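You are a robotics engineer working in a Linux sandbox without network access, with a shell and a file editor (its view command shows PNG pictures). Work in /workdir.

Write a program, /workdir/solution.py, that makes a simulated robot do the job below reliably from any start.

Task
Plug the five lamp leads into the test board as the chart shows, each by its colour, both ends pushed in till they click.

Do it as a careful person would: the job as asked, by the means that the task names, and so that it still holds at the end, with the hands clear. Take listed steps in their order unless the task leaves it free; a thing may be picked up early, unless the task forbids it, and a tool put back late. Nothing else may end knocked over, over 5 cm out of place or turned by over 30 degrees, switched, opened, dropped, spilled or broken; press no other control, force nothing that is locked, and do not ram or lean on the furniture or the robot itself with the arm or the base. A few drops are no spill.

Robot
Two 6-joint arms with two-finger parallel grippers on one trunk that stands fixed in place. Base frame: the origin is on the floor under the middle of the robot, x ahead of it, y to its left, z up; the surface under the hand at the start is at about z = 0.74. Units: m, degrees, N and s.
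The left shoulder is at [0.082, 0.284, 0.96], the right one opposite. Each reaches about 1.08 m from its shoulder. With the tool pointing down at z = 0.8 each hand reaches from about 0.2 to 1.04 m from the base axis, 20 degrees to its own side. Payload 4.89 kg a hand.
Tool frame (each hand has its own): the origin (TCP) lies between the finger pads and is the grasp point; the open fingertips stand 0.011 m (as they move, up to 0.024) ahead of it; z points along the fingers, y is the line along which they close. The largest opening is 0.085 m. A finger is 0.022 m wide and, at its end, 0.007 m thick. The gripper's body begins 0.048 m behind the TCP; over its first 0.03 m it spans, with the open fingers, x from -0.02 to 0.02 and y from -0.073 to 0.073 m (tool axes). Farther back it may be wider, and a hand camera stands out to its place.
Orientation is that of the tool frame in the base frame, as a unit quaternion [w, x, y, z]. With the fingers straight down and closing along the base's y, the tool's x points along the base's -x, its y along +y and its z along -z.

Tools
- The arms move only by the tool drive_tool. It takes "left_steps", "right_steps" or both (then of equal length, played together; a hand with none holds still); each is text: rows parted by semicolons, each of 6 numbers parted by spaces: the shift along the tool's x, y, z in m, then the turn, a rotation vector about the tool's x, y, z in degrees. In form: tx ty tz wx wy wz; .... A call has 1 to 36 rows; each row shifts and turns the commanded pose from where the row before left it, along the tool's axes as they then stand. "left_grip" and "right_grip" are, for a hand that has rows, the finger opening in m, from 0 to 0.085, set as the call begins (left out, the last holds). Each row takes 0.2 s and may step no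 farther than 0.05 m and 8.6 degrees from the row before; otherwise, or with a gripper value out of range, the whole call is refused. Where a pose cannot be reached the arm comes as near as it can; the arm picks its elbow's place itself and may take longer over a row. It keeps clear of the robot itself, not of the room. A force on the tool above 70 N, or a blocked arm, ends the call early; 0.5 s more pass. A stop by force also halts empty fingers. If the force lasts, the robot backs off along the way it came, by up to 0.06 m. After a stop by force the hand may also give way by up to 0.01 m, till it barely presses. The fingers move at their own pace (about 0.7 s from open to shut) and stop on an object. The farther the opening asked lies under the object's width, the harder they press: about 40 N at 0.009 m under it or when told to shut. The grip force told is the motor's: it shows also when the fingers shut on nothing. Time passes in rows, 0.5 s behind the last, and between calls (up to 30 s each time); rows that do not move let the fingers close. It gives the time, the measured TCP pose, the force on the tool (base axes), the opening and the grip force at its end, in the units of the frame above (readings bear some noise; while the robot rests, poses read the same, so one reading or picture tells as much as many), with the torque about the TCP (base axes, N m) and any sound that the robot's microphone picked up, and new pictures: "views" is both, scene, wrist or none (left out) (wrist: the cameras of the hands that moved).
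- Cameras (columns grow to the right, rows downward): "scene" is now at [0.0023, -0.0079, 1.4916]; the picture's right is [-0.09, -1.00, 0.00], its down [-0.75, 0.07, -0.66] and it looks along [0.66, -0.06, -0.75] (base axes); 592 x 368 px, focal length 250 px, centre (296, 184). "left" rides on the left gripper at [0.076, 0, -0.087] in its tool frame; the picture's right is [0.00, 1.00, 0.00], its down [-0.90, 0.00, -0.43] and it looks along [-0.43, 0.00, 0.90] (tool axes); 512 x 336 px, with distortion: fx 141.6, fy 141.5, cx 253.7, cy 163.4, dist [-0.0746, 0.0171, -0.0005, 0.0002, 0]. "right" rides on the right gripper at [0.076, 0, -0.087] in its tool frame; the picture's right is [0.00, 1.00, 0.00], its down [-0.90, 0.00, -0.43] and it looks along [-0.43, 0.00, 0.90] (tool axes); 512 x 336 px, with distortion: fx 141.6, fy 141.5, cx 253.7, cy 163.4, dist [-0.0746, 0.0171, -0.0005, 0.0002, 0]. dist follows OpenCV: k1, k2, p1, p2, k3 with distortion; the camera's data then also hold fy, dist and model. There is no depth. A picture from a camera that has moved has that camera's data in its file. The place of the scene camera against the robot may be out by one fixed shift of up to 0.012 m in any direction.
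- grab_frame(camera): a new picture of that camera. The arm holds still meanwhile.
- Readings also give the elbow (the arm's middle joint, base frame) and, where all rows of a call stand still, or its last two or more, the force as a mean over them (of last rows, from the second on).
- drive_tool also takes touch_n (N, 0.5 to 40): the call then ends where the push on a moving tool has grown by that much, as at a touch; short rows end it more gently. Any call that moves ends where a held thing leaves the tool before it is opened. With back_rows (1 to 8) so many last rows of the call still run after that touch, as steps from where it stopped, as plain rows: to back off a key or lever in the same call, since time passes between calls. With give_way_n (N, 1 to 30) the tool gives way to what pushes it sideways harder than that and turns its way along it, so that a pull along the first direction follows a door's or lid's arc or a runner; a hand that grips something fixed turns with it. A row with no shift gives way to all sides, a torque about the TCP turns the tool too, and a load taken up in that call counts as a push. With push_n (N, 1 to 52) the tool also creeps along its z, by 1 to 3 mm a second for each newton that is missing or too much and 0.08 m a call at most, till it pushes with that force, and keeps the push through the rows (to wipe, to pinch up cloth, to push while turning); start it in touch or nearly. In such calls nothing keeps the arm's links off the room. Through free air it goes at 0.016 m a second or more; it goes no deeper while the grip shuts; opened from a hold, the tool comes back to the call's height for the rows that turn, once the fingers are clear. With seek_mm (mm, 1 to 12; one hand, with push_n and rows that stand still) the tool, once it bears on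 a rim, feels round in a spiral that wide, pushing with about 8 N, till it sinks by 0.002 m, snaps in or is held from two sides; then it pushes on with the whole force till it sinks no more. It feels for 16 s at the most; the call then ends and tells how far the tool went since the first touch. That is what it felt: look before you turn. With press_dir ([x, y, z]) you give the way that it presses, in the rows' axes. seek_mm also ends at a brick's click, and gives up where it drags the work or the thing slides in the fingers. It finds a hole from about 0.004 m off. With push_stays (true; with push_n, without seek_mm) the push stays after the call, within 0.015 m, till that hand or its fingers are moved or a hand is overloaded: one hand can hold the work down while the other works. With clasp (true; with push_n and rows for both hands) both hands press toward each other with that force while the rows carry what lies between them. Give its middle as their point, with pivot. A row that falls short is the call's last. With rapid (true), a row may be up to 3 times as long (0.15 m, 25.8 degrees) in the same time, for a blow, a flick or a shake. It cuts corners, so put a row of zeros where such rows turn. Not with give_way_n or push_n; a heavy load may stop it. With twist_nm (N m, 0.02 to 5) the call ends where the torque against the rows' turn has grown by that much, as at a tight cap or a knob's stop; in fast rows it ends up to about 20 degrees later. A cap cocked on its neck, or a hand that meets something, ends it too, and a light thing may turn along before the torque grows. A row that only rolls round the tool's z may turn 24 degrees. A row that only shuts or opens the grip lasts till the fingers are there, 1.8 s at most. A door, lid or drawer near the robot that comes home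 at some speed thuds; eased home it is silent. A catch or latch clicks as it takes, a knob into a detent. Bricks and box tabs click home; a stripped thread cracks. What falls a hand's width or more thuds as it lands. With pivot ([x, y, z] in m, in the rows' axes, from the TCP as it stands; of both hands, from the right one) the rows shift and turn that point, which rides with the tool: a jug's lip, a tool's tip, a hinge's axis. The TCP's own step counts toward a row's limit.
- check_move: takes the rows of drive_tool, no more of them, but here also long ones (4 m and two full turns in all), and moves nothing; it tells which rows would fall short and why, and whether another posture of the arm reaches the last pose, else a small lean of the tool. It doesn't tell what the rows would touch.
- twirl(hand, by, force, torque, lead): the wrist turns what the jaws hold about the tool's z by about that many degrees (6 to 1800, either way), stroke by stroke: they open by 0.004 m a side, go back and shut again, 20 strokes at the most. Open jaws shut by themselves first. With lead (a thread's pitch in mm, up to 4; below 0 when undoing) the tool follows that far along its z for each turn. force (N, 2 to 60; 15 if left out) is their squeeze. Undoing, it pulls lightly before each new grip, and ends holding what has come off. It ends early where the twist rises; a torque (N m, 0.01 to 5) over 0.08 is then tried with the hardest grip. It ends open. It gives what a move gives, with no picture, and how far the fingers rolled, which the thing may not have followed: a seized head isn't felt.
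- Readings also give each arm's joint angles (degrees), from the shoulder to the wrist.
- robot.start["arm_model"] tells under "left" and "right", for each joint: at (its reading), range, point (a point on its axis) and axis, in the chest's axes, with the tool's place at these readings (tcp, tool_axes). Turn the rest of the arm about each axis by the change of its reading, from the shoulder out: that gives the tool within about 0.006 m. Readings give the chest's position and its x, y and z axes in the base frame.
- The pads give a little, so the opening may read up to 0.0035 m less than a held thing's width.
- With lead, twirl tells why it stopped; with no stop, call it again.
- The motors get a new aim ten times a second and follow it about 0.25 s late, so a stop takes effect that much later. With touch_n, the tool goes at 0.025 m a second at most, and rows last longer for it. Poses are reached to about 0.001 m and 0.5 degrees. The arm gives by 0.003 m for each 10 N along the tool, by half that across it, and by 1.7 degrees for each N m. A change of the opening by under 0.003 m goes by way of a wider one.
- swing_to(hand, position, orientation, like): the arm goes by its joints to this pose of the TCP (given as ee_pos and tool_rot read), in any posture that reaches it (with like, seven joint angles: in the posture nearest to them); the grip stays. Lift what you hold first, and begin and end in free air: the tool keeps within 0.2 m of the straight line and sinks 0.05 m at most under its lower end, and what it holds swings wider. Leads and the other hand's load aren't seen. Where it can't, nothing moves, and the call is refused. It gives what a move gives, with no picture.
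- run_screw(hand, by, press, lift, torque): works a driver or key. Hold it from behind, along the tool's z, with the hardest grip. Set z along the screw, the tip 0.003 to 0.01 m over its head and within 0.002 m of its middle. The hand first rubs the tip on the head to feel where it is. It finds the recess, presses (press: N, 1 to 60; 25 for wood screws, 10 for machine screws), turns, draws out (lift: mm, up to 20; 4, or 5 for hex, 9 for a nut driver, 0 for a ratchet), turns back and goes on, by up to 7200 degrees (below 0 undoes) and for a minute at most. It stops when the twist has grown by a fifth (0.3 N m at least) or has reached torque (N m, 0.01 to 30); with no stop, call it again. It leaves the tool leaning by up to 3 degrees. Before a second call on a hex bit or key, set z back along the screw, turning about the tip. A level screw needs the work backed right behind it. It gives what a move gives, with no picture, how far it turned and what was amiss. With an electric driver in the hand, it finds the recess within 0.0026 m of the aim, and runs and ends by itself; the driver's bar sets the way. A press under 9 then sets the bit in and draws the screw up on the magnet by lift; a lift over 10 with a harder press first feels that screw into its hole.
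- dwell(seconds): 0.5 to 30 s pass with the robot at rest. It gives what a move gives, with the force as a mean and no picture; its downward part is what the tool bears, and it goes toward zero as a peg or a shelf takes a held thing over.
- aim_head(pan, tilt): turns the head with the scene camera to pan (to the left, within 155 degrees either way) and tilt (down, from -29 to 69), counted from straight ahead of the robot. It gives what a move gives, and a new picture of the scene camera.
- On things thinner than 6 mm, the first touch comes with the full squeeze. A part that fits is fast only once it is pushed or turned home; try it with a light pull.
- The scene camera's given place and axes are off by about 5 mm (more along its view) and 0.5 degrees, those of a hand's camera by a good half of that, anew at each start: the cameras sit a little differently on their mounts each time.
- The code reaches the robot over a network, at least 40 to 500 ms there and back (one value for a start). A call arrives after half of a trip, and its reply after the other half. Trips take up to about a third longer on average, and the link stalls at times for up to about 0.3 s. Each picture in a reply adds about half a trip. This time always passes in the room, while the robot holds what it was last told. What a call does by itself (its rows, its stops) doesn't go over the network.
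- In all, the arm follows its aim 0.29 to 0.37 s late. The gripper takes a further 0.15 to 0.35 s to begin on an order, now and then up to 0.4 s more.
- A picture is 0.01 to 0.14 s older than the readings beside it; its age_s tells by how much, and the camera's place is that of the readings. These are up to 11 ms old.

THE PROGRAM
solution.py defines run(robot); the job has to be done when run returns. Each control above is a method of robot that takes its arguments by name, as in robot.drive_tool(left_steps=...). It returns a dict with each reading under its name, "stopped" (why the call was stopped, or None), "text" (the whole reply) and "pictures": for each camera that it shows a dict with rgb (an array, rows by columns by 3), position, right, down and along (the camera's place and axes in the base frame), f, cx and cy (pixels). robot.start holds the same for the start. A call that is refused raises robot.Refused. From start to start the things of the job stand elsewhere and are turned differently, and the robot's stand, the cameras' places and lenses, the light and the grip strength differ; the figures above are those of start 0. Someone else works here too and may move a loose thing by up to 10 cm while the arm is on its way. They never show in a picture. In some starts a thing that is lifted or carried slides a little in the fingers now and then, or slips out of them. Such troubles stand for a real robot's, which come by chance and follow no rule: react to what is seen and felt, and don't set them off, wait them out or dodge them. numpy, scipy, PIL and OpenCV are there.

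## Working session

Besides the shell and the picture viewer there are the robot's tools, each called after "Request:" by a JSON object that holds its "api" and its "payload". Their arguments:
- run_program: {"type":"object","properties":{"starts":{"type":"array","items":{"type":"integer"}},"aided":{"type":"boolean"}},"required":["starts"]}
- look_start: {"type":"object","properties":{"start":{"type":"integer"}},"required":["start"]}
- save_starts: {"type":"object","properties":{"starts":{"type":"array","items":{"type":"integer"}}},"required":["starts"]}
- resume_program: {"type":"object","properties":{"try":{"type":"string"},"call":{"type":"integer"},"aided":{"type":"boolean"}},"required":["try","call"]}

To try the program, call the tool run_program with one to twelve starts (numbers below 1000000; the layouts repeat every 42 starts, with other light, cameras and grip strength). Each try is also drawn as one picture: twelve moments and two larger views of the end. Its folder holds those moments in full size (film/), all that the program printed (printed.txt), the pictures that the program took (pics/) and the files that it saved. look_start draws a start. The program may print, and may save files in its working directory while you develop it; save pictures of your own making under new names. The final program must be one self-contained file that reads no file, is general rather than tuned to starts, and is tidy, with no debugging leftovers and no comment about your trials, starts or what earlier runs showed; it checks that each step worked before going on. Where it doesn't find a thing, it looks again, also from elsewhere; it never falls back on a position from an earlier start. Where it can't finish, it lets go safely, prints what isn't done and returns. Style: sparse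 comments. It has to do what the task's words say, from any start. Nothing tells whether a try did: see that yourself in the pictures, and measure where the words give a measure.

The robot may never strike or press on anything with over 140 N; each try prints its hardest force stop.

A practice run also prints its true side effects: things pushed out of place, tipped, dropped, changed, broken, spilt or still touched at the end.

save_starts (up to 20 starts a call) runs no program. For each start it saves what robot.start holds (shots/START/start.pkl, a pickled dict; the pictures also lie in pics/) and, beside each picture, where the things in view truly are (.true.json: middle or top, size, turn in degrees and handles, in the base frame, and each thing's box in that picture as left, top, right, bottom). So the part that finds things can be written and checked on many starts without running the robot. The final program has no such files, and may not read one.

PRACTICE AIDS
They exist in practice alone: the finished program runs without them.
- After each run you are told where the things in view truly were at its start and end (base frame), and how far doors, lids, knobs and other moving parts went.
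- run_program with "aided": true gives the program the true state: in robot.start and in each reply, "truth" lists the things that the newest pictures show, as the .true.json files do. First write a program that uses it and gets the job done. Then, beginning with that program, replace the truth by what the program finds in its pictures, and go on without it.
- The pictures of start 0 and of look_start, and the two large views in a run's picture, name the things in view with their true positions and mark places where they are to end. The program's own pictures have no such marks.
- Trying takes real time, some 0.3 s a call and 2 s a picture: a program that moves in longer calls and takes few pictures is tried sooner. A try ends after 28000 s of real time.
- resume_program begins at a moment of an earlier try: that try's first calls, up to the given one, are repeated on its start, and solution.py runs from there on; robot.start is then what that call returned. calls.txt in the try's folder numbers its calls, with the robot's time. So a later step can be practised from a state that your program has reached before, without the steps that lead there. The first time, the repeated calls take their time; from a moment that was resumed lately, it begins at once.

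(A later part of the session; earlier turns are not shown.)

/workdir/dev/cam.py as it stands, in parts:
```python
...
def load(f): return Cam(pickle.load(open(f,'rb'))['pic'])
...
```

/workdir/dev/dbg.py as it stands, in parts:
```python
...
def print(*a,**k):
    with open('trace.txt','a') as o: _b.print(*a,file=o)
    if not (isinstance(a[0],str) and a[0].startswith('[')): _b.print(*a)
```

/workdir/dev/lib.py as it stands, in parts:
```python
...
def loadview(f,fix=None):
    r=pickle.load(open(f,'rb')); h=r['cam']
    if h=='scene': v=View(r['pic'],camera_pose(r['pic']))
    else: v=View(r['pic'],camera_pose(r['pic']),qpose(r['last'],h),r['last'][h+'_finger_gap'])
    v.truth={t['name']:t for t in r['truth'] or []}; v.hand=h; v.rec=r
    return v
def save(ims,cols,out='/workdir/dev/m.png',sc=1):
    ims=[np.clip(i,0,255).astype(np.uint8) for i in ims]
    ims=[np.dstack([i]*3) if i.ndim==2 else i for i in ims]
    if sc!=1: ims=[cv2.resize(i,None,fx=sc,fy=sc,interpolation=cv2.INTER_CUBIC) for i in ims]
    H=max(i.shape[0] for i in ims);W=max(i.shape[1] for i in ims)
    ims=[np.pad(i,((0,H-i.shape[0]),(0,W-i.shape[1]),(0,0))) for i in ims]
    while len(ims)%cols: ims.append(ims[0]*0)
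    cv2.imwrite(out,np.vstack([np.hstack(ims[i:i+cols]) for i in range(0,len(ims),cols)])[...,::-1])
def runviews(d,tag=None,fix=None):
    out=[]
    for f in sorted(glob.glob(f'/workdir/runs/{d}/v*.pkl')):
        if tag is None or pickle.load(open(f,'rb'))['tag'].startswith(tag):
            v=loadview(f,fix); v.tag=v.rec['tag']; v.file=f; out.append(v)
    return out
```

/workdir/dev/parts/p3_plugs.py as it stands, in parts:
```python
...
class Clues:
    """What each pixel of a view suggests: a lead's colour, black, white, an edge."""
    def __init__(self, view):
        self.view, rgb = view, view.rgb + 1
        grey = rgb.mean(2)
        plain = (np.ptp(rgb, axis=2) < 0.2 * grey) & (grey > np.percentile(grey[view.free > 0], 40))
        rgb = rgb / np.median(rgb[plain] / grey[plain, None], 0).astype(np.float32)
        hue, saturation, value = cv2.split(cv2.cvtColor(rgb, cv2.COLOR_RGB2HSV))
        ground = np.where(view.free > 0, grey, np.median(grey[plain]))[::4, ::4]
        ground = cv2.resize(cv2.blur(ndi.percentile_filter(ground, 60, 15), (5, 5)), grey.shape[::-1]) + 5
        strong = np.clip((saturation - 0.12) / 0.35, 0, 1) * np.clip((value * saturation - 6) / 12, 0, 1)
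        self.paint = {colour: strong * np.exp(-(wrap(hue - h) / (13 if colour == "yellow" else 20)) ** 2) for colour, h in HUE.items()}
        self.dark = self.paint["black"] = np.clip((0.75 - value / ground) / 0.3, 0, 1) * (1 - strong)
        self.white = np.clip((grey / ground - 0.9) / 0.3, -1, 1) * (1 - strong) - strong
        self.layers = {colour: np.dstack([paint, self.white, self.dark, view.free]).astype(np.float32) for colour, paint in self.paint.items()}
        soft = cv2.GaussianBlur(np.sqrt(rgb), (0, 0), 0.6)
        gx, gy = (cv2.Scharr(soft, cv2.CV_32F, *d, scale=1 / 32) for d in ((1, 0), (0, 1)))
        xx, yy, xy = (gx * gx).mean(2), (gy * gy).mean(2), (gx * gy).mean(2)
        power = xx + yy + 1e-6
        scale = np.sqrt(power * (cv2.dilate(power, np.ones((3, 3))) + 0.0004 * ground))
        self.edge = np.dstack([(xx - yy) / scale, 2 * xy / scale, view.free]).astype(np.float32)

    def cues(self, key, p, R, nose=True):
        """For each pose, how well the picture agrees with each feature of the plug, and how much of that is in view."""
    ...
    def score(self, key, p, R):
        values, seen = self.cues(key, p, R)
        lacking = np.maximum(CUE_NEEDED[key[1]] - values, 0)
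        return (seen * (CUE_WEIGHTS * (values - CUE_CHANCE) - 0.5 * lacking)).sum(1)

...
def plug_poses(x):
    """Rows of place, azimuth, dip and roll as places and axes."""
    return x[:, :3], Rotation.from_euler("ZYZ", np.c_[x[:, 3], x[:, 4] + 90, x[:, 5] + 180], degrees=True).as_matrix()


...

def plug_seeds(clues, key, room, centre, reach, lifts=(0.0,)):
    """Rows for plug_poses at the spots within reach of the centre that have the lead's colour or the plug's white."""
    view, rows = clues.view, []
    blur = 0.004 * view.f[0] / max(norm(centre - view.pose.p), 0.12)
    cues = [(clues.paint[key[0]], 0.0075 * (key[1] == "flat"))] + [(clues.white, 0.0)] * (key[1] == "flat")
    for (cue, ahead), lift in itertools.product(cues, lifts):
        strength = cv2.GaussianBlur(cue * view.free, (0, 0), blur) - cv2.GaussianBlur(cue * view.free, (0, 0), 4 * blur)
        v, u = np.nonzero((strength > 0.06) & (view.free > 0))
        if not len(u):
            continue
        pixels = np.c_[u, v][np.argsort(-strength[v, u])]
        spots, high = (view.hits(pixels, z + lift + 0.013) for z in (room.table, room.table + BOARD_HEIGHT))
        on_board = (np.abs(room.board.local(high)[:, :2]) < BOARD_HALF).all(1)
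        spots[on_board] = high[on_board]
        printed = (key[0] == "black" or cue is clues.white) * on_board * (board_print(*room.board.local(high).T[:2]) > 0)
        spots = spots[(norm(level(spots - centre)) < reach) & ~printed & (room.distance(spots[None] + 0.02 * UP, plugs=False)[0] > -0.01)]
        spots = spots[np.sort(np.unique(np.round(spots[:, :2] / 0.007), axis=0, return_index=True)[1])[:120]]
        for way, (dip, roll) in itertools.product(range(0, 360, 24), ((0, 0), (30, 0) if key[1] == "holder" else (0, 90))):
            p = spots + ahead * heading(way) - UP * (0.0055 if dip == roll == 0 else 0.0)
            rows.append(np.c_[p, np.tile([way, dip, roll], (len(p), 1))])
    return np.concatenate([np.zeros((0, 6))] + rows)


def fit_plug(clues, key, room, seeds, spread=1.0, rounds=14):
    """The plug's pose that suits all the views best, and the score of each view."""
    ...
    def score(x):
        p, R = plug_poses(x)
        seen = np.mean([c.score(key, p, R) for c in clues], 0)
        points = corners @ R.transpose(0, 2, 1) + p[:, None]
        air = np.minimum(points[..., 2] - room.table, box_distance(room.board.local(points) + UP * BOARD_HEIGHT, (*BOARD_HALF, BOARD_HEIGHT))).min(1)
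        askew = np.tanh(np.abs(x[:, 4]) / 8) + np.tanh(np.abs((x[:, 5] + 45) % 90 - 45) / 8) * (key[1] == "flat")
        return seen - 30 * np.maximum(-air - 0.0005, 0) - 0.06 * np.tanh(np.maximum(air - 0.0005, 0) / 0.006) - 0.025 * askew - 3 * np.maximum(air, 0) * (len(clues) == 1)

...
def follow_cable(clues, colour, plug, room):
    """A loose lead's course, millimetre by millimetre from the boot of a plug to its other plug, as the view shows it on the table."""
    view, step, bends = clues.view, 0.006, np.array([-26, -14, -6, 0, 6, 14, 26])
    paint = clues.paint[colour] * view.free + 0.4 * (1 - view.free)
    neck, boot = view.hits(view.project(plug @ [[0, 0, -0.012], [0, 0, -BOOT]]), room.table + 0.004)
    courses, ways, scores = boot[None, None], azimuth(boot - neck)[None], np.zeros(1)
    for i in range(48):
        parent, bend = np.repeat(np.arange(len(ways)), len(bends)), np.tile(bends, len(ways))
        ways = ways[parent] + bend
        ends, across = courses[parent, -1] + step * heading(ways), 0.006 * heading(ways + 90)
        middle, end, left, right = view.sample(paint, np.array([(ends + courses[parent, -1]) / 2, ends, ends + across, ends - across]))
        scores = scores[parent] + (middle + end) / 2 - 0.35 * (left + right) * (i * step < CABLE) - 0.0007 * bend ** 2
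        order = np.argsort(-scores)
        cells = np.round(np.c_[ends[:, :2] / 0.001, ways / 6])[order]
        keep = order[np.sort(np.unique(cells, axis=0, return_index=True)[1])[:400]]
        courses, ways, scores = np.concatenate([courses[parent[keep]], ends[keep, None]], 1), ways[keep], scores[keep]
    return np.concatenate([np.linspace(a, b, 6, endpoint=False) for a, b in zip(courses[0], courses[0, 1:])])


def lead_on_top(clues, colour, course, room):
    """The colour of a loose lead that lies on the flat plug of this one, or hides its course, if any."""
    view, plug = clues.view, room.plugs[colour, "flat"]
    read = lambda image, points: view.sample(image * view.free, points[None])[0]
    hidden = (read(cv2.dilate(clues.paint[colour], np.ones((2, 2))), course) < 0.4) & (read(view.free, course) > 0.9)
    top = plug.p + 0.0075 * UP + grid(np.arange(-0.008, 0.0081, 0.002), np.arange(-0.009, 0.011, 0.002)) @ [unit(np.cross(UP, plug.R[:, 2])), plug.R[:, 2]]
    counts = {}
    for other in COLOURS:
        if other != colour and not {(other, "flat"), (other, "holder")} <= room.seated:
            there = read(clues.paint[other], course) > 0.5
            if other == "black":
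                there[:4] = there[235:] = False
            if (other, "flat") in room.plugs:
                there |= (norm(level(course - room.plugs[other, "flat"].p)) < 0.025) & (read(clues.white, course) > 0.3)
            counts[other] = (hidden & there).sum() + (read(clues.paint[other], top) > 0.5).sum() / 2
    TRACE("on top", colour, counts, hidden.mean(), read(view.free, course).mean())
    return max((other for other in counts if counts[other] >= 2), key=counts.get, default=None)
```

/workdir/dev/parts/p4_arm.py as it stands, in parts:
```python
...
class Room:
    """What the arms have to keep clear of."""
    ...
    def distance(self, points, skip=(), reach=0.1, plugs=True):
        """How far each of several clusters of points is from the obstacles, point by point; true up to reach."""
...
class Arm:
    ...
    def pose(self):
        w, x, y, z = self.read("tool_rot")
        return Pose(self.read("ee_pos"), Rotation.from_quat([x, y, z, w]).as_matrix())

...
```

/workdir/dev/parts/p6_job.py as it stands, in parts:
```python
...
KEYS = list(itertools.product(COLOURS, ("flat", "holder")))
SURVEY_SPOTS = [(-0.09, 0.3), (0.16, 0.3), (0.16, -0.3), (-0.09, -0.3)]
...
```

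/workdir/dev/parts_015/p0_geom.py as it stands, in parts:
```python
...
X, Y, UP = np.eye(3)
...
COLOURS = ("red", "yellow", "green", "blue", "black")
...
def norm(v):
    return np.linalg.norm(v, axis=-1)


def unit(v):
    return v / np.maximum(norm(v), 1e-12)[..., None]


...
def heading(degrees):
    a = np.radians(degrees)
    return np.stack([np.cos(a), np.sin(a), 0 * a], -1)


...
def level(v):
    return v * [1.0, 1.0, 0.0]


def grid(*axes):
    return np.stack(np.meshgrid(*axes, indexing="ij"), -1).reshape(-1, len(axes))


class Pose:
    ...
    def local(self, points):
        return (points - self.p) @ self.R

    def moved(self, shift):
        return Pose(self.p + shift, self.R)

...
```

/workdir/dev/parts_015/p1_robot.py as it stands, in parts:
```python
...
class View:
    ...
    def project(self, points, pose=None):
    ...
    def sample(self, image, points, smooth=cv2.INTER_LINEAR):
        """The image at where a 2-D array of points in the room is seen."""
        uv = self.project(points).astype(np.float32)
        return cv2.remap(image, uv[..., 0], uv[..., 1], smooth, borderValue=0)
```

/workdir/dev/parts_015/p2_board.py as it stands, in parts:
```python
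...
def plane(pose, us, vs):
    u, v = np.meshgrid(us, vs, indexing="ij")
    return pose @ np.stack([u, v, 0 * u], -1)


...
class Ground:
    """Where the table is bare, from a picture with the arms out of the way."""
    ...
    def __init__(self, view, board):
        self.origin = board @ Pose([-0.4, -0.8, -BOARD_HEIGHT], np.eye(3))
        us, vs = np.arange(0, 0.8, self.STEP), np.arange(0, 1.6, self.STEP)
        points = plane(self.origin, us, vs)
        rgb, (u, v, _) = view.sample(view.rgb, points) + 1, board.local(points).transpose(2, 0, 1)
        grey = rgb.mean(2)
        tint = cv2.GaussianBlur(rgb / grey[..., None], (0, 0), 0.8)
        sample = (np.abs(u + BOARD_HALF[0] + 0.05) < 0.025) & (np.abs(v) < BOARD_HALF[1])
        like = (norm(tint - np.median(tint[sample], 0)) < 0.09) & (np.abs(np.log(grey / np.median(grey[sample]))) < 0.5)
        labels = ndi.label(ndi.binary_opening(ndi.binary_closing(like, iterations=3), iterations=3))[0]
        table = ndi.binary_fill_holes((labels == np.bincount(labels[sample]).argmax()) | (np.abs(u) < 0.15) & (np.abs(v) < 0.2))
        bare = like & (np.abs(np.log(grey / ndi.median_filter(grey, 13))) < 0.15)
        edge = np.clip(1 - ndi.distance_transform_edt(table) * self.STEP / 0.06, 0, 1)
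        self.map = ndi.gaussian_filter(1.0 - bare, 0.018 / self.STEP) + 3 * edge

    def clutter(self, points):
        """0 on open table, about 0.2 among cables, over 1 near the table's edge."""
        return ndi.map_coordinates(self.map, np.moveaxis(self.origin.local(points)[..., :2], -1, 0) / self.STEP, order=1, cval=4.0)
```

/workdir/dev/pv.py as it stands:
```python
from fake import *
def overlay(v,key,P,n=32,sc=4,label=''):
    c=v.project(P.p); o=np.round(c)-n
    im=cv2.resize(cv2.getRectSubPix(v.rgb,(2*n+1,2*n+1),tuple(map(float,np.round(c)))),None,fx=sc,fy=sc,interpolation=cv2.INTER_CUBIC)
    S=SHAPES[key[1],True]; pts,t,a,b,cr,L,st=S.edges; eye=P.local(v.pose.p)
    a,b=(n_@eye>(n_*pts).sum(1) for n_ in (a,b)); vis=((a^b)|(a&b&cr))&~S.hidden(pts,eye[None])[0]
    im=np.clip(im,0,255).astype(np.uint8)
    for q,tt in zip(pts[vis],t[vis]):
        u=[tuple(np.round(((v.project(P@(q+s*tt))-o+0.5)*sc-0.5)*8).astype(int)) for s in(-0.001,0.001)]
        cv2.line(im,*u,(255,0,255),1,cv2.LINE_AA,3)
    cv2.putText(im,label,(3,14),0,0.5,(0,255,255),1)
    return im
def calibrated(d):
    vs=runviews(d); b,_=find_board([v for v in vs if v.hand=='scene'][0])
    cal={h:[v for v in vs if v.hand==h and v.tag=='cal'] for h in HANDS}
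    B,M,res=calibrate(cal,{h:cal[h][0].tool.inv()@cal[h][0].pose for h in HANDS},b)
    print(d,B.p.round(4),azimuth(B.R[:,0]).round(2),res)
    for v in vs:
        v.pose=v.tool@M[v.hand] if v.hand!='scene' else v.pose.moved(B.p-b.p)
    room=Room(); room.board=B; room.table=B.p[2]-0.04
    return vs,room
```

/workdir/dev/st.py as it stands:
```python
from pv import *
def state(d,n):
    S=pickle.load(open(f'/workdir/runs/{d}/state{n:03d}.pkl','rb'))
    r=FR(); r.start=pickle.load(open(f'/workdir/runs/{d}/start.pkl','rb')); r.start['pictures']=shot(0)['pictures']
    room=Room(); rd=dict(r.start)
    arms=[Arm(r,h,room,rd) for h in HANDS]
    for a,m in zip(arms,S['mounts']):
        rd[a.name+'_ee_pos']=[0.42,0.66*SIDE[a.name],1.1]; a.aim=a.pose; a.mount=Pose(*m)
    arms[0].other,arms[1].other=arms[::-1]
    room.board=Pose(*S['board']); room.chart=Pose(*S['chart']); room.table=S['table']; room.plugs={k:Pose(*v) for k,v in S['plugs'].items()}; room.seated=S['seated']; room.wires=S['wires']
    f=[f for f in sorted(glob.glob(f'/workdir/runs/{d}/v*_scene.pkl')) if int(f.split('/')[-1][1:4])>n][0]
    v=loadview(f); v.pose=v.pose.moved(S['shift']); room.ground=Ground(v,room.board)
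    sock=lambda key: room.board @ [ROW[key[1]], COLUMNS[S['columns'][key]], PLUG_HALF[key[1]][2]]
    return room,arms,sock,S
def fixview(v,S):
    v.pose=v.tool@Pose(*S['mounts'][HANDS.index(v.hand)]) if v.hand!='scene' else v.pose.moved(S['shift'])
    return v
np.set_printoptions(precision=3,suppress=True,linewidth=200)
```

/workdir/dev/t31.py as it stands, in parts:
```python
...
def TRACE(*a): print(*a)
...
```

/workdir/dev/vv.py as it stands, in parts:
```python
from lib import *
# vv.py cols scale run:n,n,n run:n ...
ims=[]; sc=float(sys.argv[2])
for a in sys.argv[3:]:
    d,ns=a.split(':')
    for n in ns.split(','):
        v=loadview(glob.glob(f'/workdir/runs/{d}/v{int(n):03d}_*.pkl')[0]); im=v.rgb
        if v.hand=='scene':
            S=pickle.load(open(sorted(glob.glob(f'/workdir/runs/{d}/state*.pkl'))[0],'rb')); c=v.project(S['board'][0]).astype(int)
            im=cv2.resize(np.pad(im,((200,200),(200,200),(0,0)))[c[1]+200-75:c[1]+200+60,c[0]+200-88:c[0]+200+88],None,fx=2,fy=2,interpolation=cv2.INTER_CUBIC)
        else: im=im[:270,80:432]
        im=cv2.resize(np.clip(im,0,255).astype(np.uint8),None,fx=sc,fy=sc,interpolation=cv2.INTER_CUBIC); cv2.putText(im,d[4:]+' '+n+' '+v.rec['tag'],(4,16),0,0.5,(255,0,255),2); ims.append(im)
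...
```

View /workdir/dev/m.png

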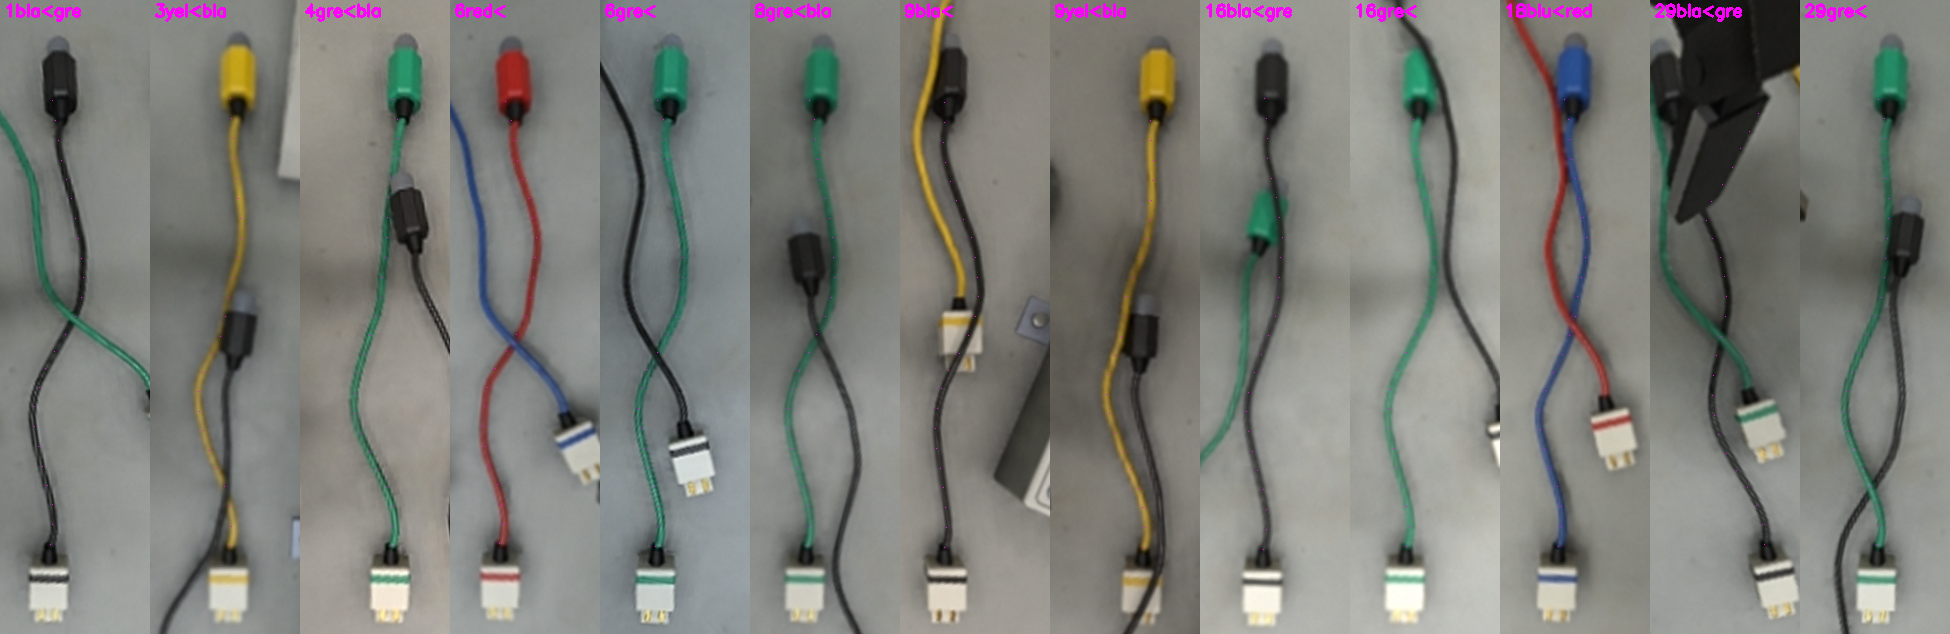

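```bash
cd /workdir/dev; python - <<'EOF'
p='/workdir/dev/parts/p3_plugs.py'; s=open(p).read()
i=s.index('def lead_on_top')
s=s[:i]+'''def lead_on_top(clues, colour, course, room):
    """The colour of a loose lead that lies on the flat plug of this one, or hides its course, if any."""
    view, plug = clues.view, room.plugs[colour, "flat"]
    read = lambda image, points: view.sample(image, points[None])[0]
    top = plug.p + 0.0075 * UP + grid(np.arange(-0.008, 0.0081, 0.002), np.arange(-0.009, 0.011, 0.002)) @ [unit(np.cross(UP, plug.R[:, 2])), plug.R[:, 2]]
    around = (course[::4, None] + grid(*[np.arange(-0.018, 0.0181, 0.002)] * 2, [0])).reshape(-1, 3)
    around = around[read(view.free, around) > 0.9]
    tones, samples = {None: np.ones(3)}, read(clues.tone, around)
    for other in COLOURS:
        paint = read(clues.paint[other], around)
        if (paint > 0.6).sum() > 10:
            tones[other] = np.median(samples[paint > 0.9 * np.percentile(paint[paint > 0.6], 70)], 0)
    seen = np.array(list(tones))[norm(read(clues.tone, course)[:, None] - list(tones.values())).argmin(1)]
    seen[read(view.free, course) < 0.9] = colour
    counts = {}
    for other in COLOURS:
        if other != colour and not {(other, "flat"), (other, "holder")} <= room.seated:
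            there = (seen == other)[slice(4, 235) if other == "black" else slice(None)].sum()
            if (other, "flat") in room.plugs:
                there += ((norm(level(course - room.plugs[other, "flat"].p)) < 0.025) & (read(clues.white, course) > 0.3)).sum()
            counts[other] = there + (read(clues.paint[other] * view.free, top) > 0.5).sum() / 2
    TRACE("on top", colour, counts, (seen == colour).mean(), read(view.free, course).mean())
    return max((other for other in counts if counts[other] >= 2), key=counts.get, default=None)
'''
s=s.replace('''        self.dark = self.paint["black"]''','''        self.tone = rgb / ground[..., None]
        self.dark = self.paint["black"]''')
s=s.replace('''    paint = clues.paint[colour] * view.free + 0.4 * (1 - view.free)
''','''    paint = np.where(cv2.erode(view.free, np.ones((7, 7))) > 0, clues.paint[colour], np.float32(0.6))
''')
open(p,'w').write(s)
EOF
python t32.py; python vv.py 3 1.5 018_start18:24,26,46,48,50,52
```

```text
1 blu e13 v1.00  | red e11 v1.00  | bla e10 v1.00 gre5.0 | gre e12 v1.00 bla2.0 | yel e11 v1.00 
3 blu e11 v1.00  | red e12 v1.00  | bla e12 v1.00  | gre e12 v1.00  | yel e10 v1.00 bla34.0
4 blu e11 v1.00  | red e12 v1.00  | bla e10 v1.00 gre9.0 | gre e12 v1.00 bla24.0 | yel e12 v1.00 
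5 blu e12 v1.00  | red e11 v1.00  | bla e10 v1.00 gre35.5 | gre e10 v1.00  | yel e12 v1.00 
6 blu e12 v1.00  | red e11 v1.00 blu6.0,bla2.0 | bla e11 v1.00  | gre e13 v1.00 bla6.0 | yel e17 v1.00 bla5.0
8 blu e12 v1.00  | red e11 v1.00  | bla e11 v1.00  | gre e12 v1.00 bla15.0 | yel e12 v1.00 
9 blu e12 v1.00  | red e13 v1.00  | bla e10 v1.00  | gre e13 v1.00  | yel e11 v1.00 bla7.5
12 blu e13 v1.00 bla77.0 | red e12 v1.00  | bla e11 v1.00 gre6.0 | gre e13 v1.00  | yel e11 v1.00 
16 blu e12 v1.00  | red e12 v1.00  | bla e8 v1.00  | gre e12 v1.00  | yel e11 v1.00 
18 blu e12 v1.00 red6.0,bla2.0 | red e12 v1.00  | gre e12 v1.00  | yel e11 v1.00 
22 blu e12 v1.00  | red e11 v1.00  | bla e11 v1.00  | gre e13 v1.00  | yel e11 v1.00 
29 blu e12 v1.00 red5.0 | red e13 v1.00  | bla e56 v0.97 gre9.0 | gre e13 v1.00 bla25.0 | yel e11 v1.00 
```

View /workdir/dev/m.png

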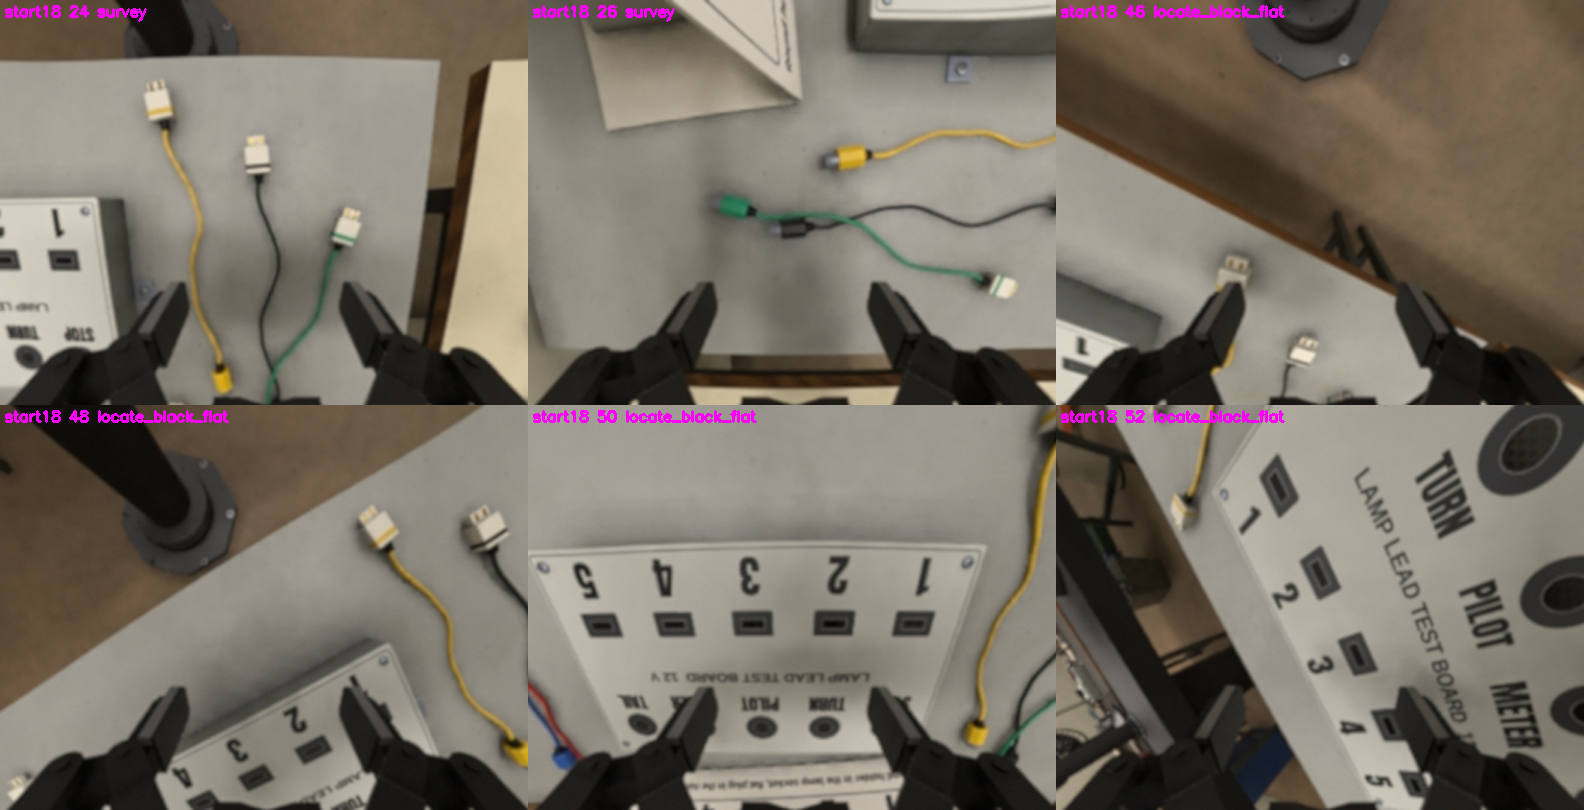

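```bash
cd /workdir/dev; cat > t33.py <<'EOF'
from st import *
d='018_start18'; S=pickle.load(open(sorted(glob.glob(f'/workdir/runs/{d}/state*.pkl'))[0],'rb'))
room=Room(); room.board=Pose(*S['board']); room.table=S['table']
key=('black','flat')
for n in (24,46,48):
    v=fixview(loadview(glob.glob(f'/workdir/runs/{d}/v{n:03d}_*.pkl')[0]),S); cl=Clues(v)
    c=np.array([0.542,0.315,0.7475]); row=np.r_[c-0.005*heading(185),185,0,0]
    P,s=fit_plug([cl],key,room,row[None]+np.random.default_rng(0).normal(size=(300,6))*[.002,.002,0,5,0,0])
    print(n,s,P.p,cl.cues(key,P.p[None],P.R[None]).round(2)[:,0])
    sd=plug_seeds(cl,key,room,room.board@[-0.09,0.3,-0.03],0.24)
    k=norm(level(sd[:,:3]-P.p)); print(len(sd),np.sort(k)[:3])
    sc=cl.score(key,*plug_poses(sd)); o=np.argsort(-sc); print([(int(i),round(sc[o[i]],2)) for i in np.flatnonzero(k[o]<0.012)[:4]],sc[o[:16]].round(2))
EOF
python t33.py; ls ../runs/018_start22/v*.pkl | wc -l; grep -c locate_ ../runs/018_start22/log.txt; grep "locate" ../runs/018_start22/fits.txt | awk '{split($2,a,"_"); if (index($3,a[2])&&index($4,a[3])) print}' | cut -c1-150
```

```text
24 [0.519] [0.546 0.315 0.748] [[0.38 0.95 0.78 0.98 0.48 0.85]
 [1.   1.   1.   1.   1.   1.  ]]
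7200 [0.003 0.003 0.003]
[(18, np.float64(0.28)), (22, np.float64(0.27)), (36, np.float64(0.24)), (128, np.float64(0.18))] [0.37 0.37 0.36 0.34 0.34 0.34 0.31 0.31 0.31 0.31 0.3  0.29 0.29 0.29 0.29 0.29]
46 [0.251] [0.546 0.317 0.749] [[0.   0.   0.   0.79 0.39 0.95]
 [0.   0.   0.   1.   1.   0.83]]
7200 [0.003 0.003 0.003]
[(109, np.float64(0.13)), (112, np.float64(0.13)), (137, np.float64(0.11)), (161, np.float64(0.1))] [0.31 0.29 0.29 0.27 0.26 0.26 0.25 0.25 0.25 0.25 0.25 0.25 0.24 0.24 0.23 0.23]
48 [0.448] [0.546 0.314 0.747] [[0.71 0.63 0.98 0.59 0.38 0.75]
 [1.   1.   1.   1.   1.   1.  ]]
7200 [0.003 0.003 0.003]
[(1, np.float64(0.29)), (3, np.float64(0.23)), (4, np.float64(0.23)), (5, np.float64(0.22))] [0.32 0.29 0.23 0.23 0.23 0.22 0.22 0.21 0.21 0.21 0.21 0.2  0.2  0.2  0.19 0.18]
44
51
33 locate_blue_flat ('blue', 'flat') n4740 [-0.1555 -0.1874 -0.0326] [159.   1.  -1.] [0.69]
35 locate_blue_flat ('blue', 'flat') n1926 [-0.1554 -0.1873 -0.033 ] [159.   0.  -0.] [0.68 0.7 ]
39 locate_red_flat ('red', 'flat') n6180 [-0.066  -0.3209 -0.0328] [-175.    0.   -0.] [0.74]
41 locate_red_flat ('red', 'flat') n1476 [-0.0657 -0.3208 -0.033 ] [-175.    0.   -0.] [0.73 0.74]
46 locate_black_flat ('black', 'flat') n7200 [0.0589 0.1439 0.0119] [  85.   -0. -277.] [0.49]
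48 locate_black_flat ('black', 'flat') n1566 [0.0634 0.1403 0.0076] [71. -0. -0.] [0.39 0.25]
50 locate_black_flat ('black', 'flat') n3216 [0.0636 0.1406 0.0071] [69. -0. -0.] [0.38 0.25 0.16]
52 locate_black_flat ('black', 'flat') n2736 [0.0645 0.141  0.0072] [64. -1. -0.] [0.35 0.24 0.22 0.28]
54 locate_black_flat ('black', 'flat') n14400 [0.0826 0.1162 0.0076] [  -2.    0. -359.] [0.45]
56 locate_black_flat ('black', 'flat') n9510 [0.061  0.1434 0.0125] [  89.   -1. -263.] [0.49]
58 locate_black_flat ('black', 'flat') n1536 [0.0802 0.1198 0.015 ] [ -12.  -11. -284.] [0.42 0.31]
60 locate_black_flat ('black', 'flat') n2076 [0.0756 0.128  0.0075] [  22.   -2. -360.] [0.3  0.24 0.27]
62 locate_black_flat ('black', 'flat') n2766 [0.0756 0.128  0.0075] [  22.   -2. -360.] [0.3  0.24 0.27 0.2 ]
64 locate_black_flat ('black', 'flat') n14400 [-0.0374  0.0284  0.0107] [  86.    0. -270.] [0.45]
66 locate_black_flat ('black', 'flat') n10200 [-0.0477  0.0214  0.0113] [  91.    0. -275.] [0.46]
68 locate_black_flat ('black', 'flat') n2406 [-0.0442  0.0212  0.0081] [91.  0. -0.] [0.39 0.35]
70 locate_black_flat ('black', 'flat') n2346 [-0.0457  0.0213  0.007 ] [  88.   -0. -360.] [0.39 0.33 0.16]
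72 locate_black_flat ('black', 'flat') n2286 [-0.046   0.0214  0.007 ] [  89.   -0. -360.] [0.4  0.32 0.16 0.17]
74 locate_black_flat ('black', 'flat') n14400 [-0.0505  0.3267 -0.0269] [-164.  -13. -270.] [0.45]
76 locate_black_flat ('black', 'flat') n8460 [-0.0666  0.3313 -0.0317] [-170.    4. -359.] [0.68]
78 locate_black_flat ('black', 'flat') n2226 [-0.0669  0.3302 -0.033 ] [-171.    0.   -0.] [0.66 0.58]
82 locate_green_flat ('green', 'flat') n5970 [-0.1737  0.3867 -0.0323] [ 177.    3. -360.] [0.71]
84 locate_green_flat ('green', 'flat') n1476 [-0.1737  0.3866 -0.0328] [176.   0.  -0.] [0.7  0.67]
88 locate_yellow_flat ('yellow', 'flat') n6630 [-0.0792  0.2237 -0.0316] [-165.    2. -355.] [0.77]
90 locate_yellow_flat ('yellow', 'flat') n1686 [-0.0794  0.2239 -0.0328] [-166.    1. -360.] [0.75 0.7 ]
```

```bash
cd /workdir/dev; python - <<'EOF'
p='/workdir/dev/parts/p3_plugs.py'; s=open(p).read()
s=s.replace('''def plug_seeds(clues, key, room, centre, reach, lifts=(0.0,)):
    """Rows for plug_poses at the spots within reach of the centre that have the lead's colour or the plug's white."""''','''def plug_seeds(clues, key, room, centre, reach, lifts=(0.0,), anywhere=True):
    """Rows for plug_poses at the spots within reach of the centre that have the lead's colour or the plug's white."""''')
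s=s.replace('''        spots = spots[(norm(level(spots - centre)) < reach) & ~printed & (room.distance(spots[None] + 0.02 * UP, plugs=False)[0] > -0.01)]
''','''        likely = ~printed if anywhere else ~on_board & room.ground.on_table(spots)
        spots = spots[(norm(level(spots - centre)) < reach) & likely & (room.distance(spots[None] + 0.02 * UP, plugs=False)[0] > -0.01)]
''')
open(p,'w').write(s)
p='/workdir/dev/parts/p2_board.py'; s=open(p).read()
s=s.replace('''        edge = np.clip(1 - ndi.distance_transform_edt(table) * self.STEP / 0.06, 0, 1)
        self.map = ndi.gaussian_filter(1.0 - bare, 0.018 / self.STEP) + 3 * edge
''','''        self.inside = ndi.distance_transform_edt(table) * self.STEP
        self.map = ndi.gaussian_filter(1.0 - bare, 0.018 / self.STEP) + 3 * np.clip(1 - self.inside / 0.06, 0, 1)

    def read(self, image, points, beyond):
        return ndi.map_coordinates(image, np.moveaxis(self.origin.local(points)[..., :2], -1, 0) / self.STEP, order=1, cval=beyond)

    def on_table(self, points):
        return self.read(self.inside, points, 0.0) > 0.008
''')
s=s.replace('''        return ndi.map_coordinates(self.map, np.moveaxis(self.origin.local(points)[..., :2], -1, 0) / self.STEP, order=1, cval=4.0)''','''        return self.read(self.map, points, 4.0)''')
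open(p,'w').write(s)
EOF
cat > t34.py <<'EOF'
from st import *
from multiprocessing import Pool
def one(d):
    S=pickle.load(open(sorted(glob.glob(d+'/state*.pkl'))[0],'rb'))
    room=Room(); room.board=Pose(*S['board']); room.table=S['table']
    sc=sorted(glob.glob(d+'/v*_scene.pkl')); v=loadview(sc[1]); T=dict(v.truth); v.pose=v.pose.moved(S['shift']); room.ground=Ground(v,room.board)
    V=[fixview(v,S) for v in runviews(d.split('/')[-1],'survey')]; best={}
    for v,(a,b) in zip(V,SURVEY_SPOTS):
        cl=Clues(v)
        for key in KEYS:
            P,s=fit_plug([cl],key,room,plug_seeds(cl,key,room,room.board@[a,b,-0.03],0.24,anywhere=False),rounds=10)
            t=T.get(key[0]+NAME[key[1]])
            if P is not None and t: best.setdefault(key,[]).append((round(s[0],2),norm(level(P.p-t['centre']))<0.02))
    o=[]
    for key in KEYS:
        L=best.get(key,[]); good=max([s for s,k in L if k],default=0); bad=max([s for s,k in L if not k],default=0)
        if good<bad+0.12 or good<0.45: o.append('%s%s %.2f/%.2f'%(key[0][:3],key[1][0],good,bad))
    return d.split('/')[-1],len(V),o
if __name__=='__main__':
    with Pool(2) as p:
        for r in p.imap(one,sorted(glob.glob('/workdir/runs/018_*')+glob.glob('/workdir/runs/015_*'))): print(*r,flush=True)
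EOF
OMP_NUM_THREADS=1 python t34.py
```

```text
015_start1 4 ['greh 0.00/0.00', 'blaf 0.46/0.39', 'blah 0.00/0.46']
015_start12 4 ['blah 0.00/0.00']
015_start14 4 ['bluf 0.48/0.42', 'blaf 0.58/0.50', 'blah 0.72/0.61']
015_start19 4 ['bluf 0.35/0.29', 'blah 0.49/0.61']
015_start2 4 ['greh 0.00/0.00', 'bluf 0.37/0.26']
015_start29 4 ['blaf 0.00/0.51', 'blah 0.00/0.50']
015_start39 4 ['gref 0.24/0.33', 'blaf 0.56/0.52']
015_start40 4 []
015_start41 4 ['greh 0.00/0.00', 'bluf 0.46/0.36', 'blaf 0.50/0.39']
015_start5 4 []
015_start6 4 []
015_start9 4 ['greh 0.00/0.00', 'blah 0.39/0.45']
018_start1 4 ['greh 0.00/0.00']
018_start12 4 ['blaf 0.52/0.44', 'blah 0.00/0.00']
018_start16 4 ['blah 0.64/0.61']
018_start18 4 ['gref 0.36/0.31', 'blaf 0.00/0.37', 'blah 0.68/0.60']
018_start22 4 ['blaf 0.46/0.41', 'blah 0.61/0.62']
018_start29 4 ['blaf 0.00/0.52', 'blah 0.00/0.51']
018_start3 4 []
018_start4 4 ['blah 0.60/0.51']
018_start5 4 []
018_start6 4 []
018_start8 4 ['blaf 0.00/0.47', 'blah 0.00/0.00']
018_start9 4 ['greh 0.00/0.00', 'blah 0.57/0.50']
```

```bash
cd /workdir/dev; cat > t35.py <<'EOF'
from st import *
ims=[]
for d,key in (('015_start29',('black','flat')),('018_start18',('black','flat')),('018_start8',('black','flat')),('015_start19',('black','holder')),('015_start1',('green','holder')),('015_start12',('black','holder'))):
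    d='/workdir/runs/'+d
    S=pickle.load(open(sorted(glob.glob(d+'/state*.pkl'))[0],'rb'))
    room=Room(); room.board=Pose(*S['board']); room.table=S['table']
    sc=sorted(glob.glob(d+'/v*_scene.pkl')); v=loadview(sc[1]); T=dict(v.truth); v.pose=v.pose.moved(S['shift']); room.ground=Ground(v,room.board)
    V=[fixview(v,S) for v in runviews(d.split('/')[-1],'survey')]
    for v,(a,b) in list(zip(V,SURVEY_SPOTS))[:2]:
        cl=Clues(v); P,s=fit_plug([cl],key,room,plug_seeds(cl,key,room,room.board@[a,b,-0.03],0.24,anywhere=False),rounds=10)
        im=np.clip(v.rgb,0,255).astype(np.uint8).copy()
        pts=plane(room.board.moved(-0.04*UP),np.arange(-0.3,0.4,0.01),np.arange(0,0.6,0.01)).reshape(-1,3)
        for q in v.project(pts[room.ground.on_table(pts)&(room.ground.read(room.ground.inside,pts,0)<0.018)]): cv2.circle(im,tuple(np.clip(q,-99,999).astype(int)),1,(0,255,255),-1)
        if P is not None: cv2.circle(im,tuple(v.project(P.p).astype(int)),12,(255,0,255),1)
        cv2.circle(im,tuple(v.project(np.array(T[key[0]+NAME[key[1]]]['centre'])).astype(int)),14,(0,255,0),1)
        cv2.putText(im,d[-7:]+' %s %s %.2f'%(*key,s[0]),(4,16),0,0.5,(255,0,255),2); ims.append(im[:300,30:480])
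save(ims,4)
EOF
python t35.py
```

```text
Traceback (most recent call last):
  File "/workdir/dev/t35.py", line 15, in <module>
    cv2.circle(im,tuple(v.project(np.array(T[key[0]+NAME[key[1]]]['centre'])).astype(int)),14,(0,255,0),1)
                                           ~^^^^^^^^^^^^^^^^^^^^^
KeyError: 'green holder plug'
```

View /workdir/dev/m.png

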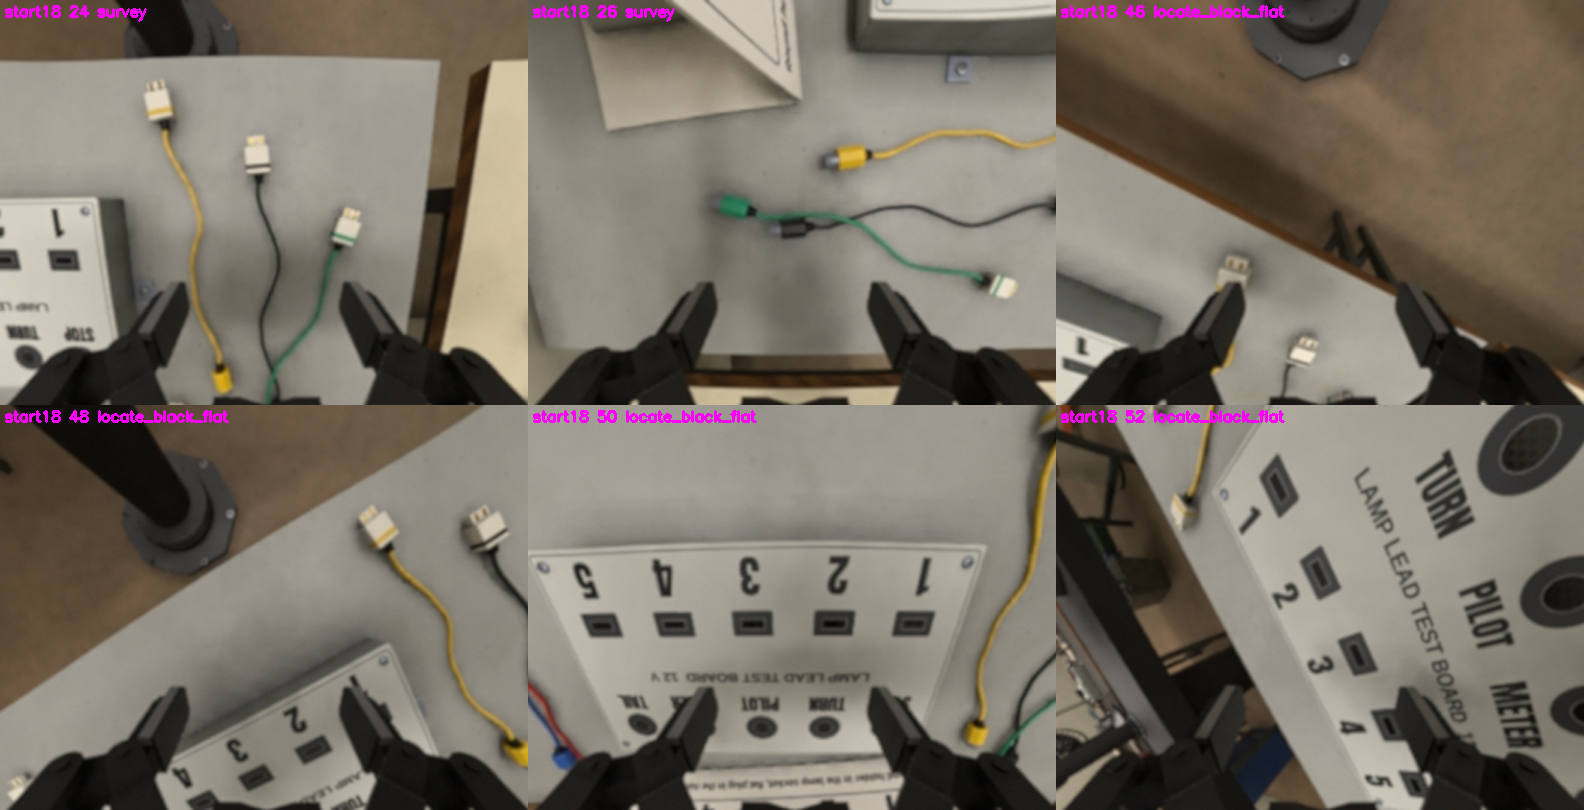

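```bash
cd /workdir/dev; sed -i "s/,('015_start1',('green','holder')),('015_start12',('black','holder'))//" t35.py; sed -i "s/; T=dict(v.truth);/; T={k:t for f in sorted(glob.glob(d+'\/v0[0-3]*.pkl'))[:16] for k,t in loadview(f).truth.items()};/" t35.py t34.py; python t35.py && echo ok
```

```text
ok
```

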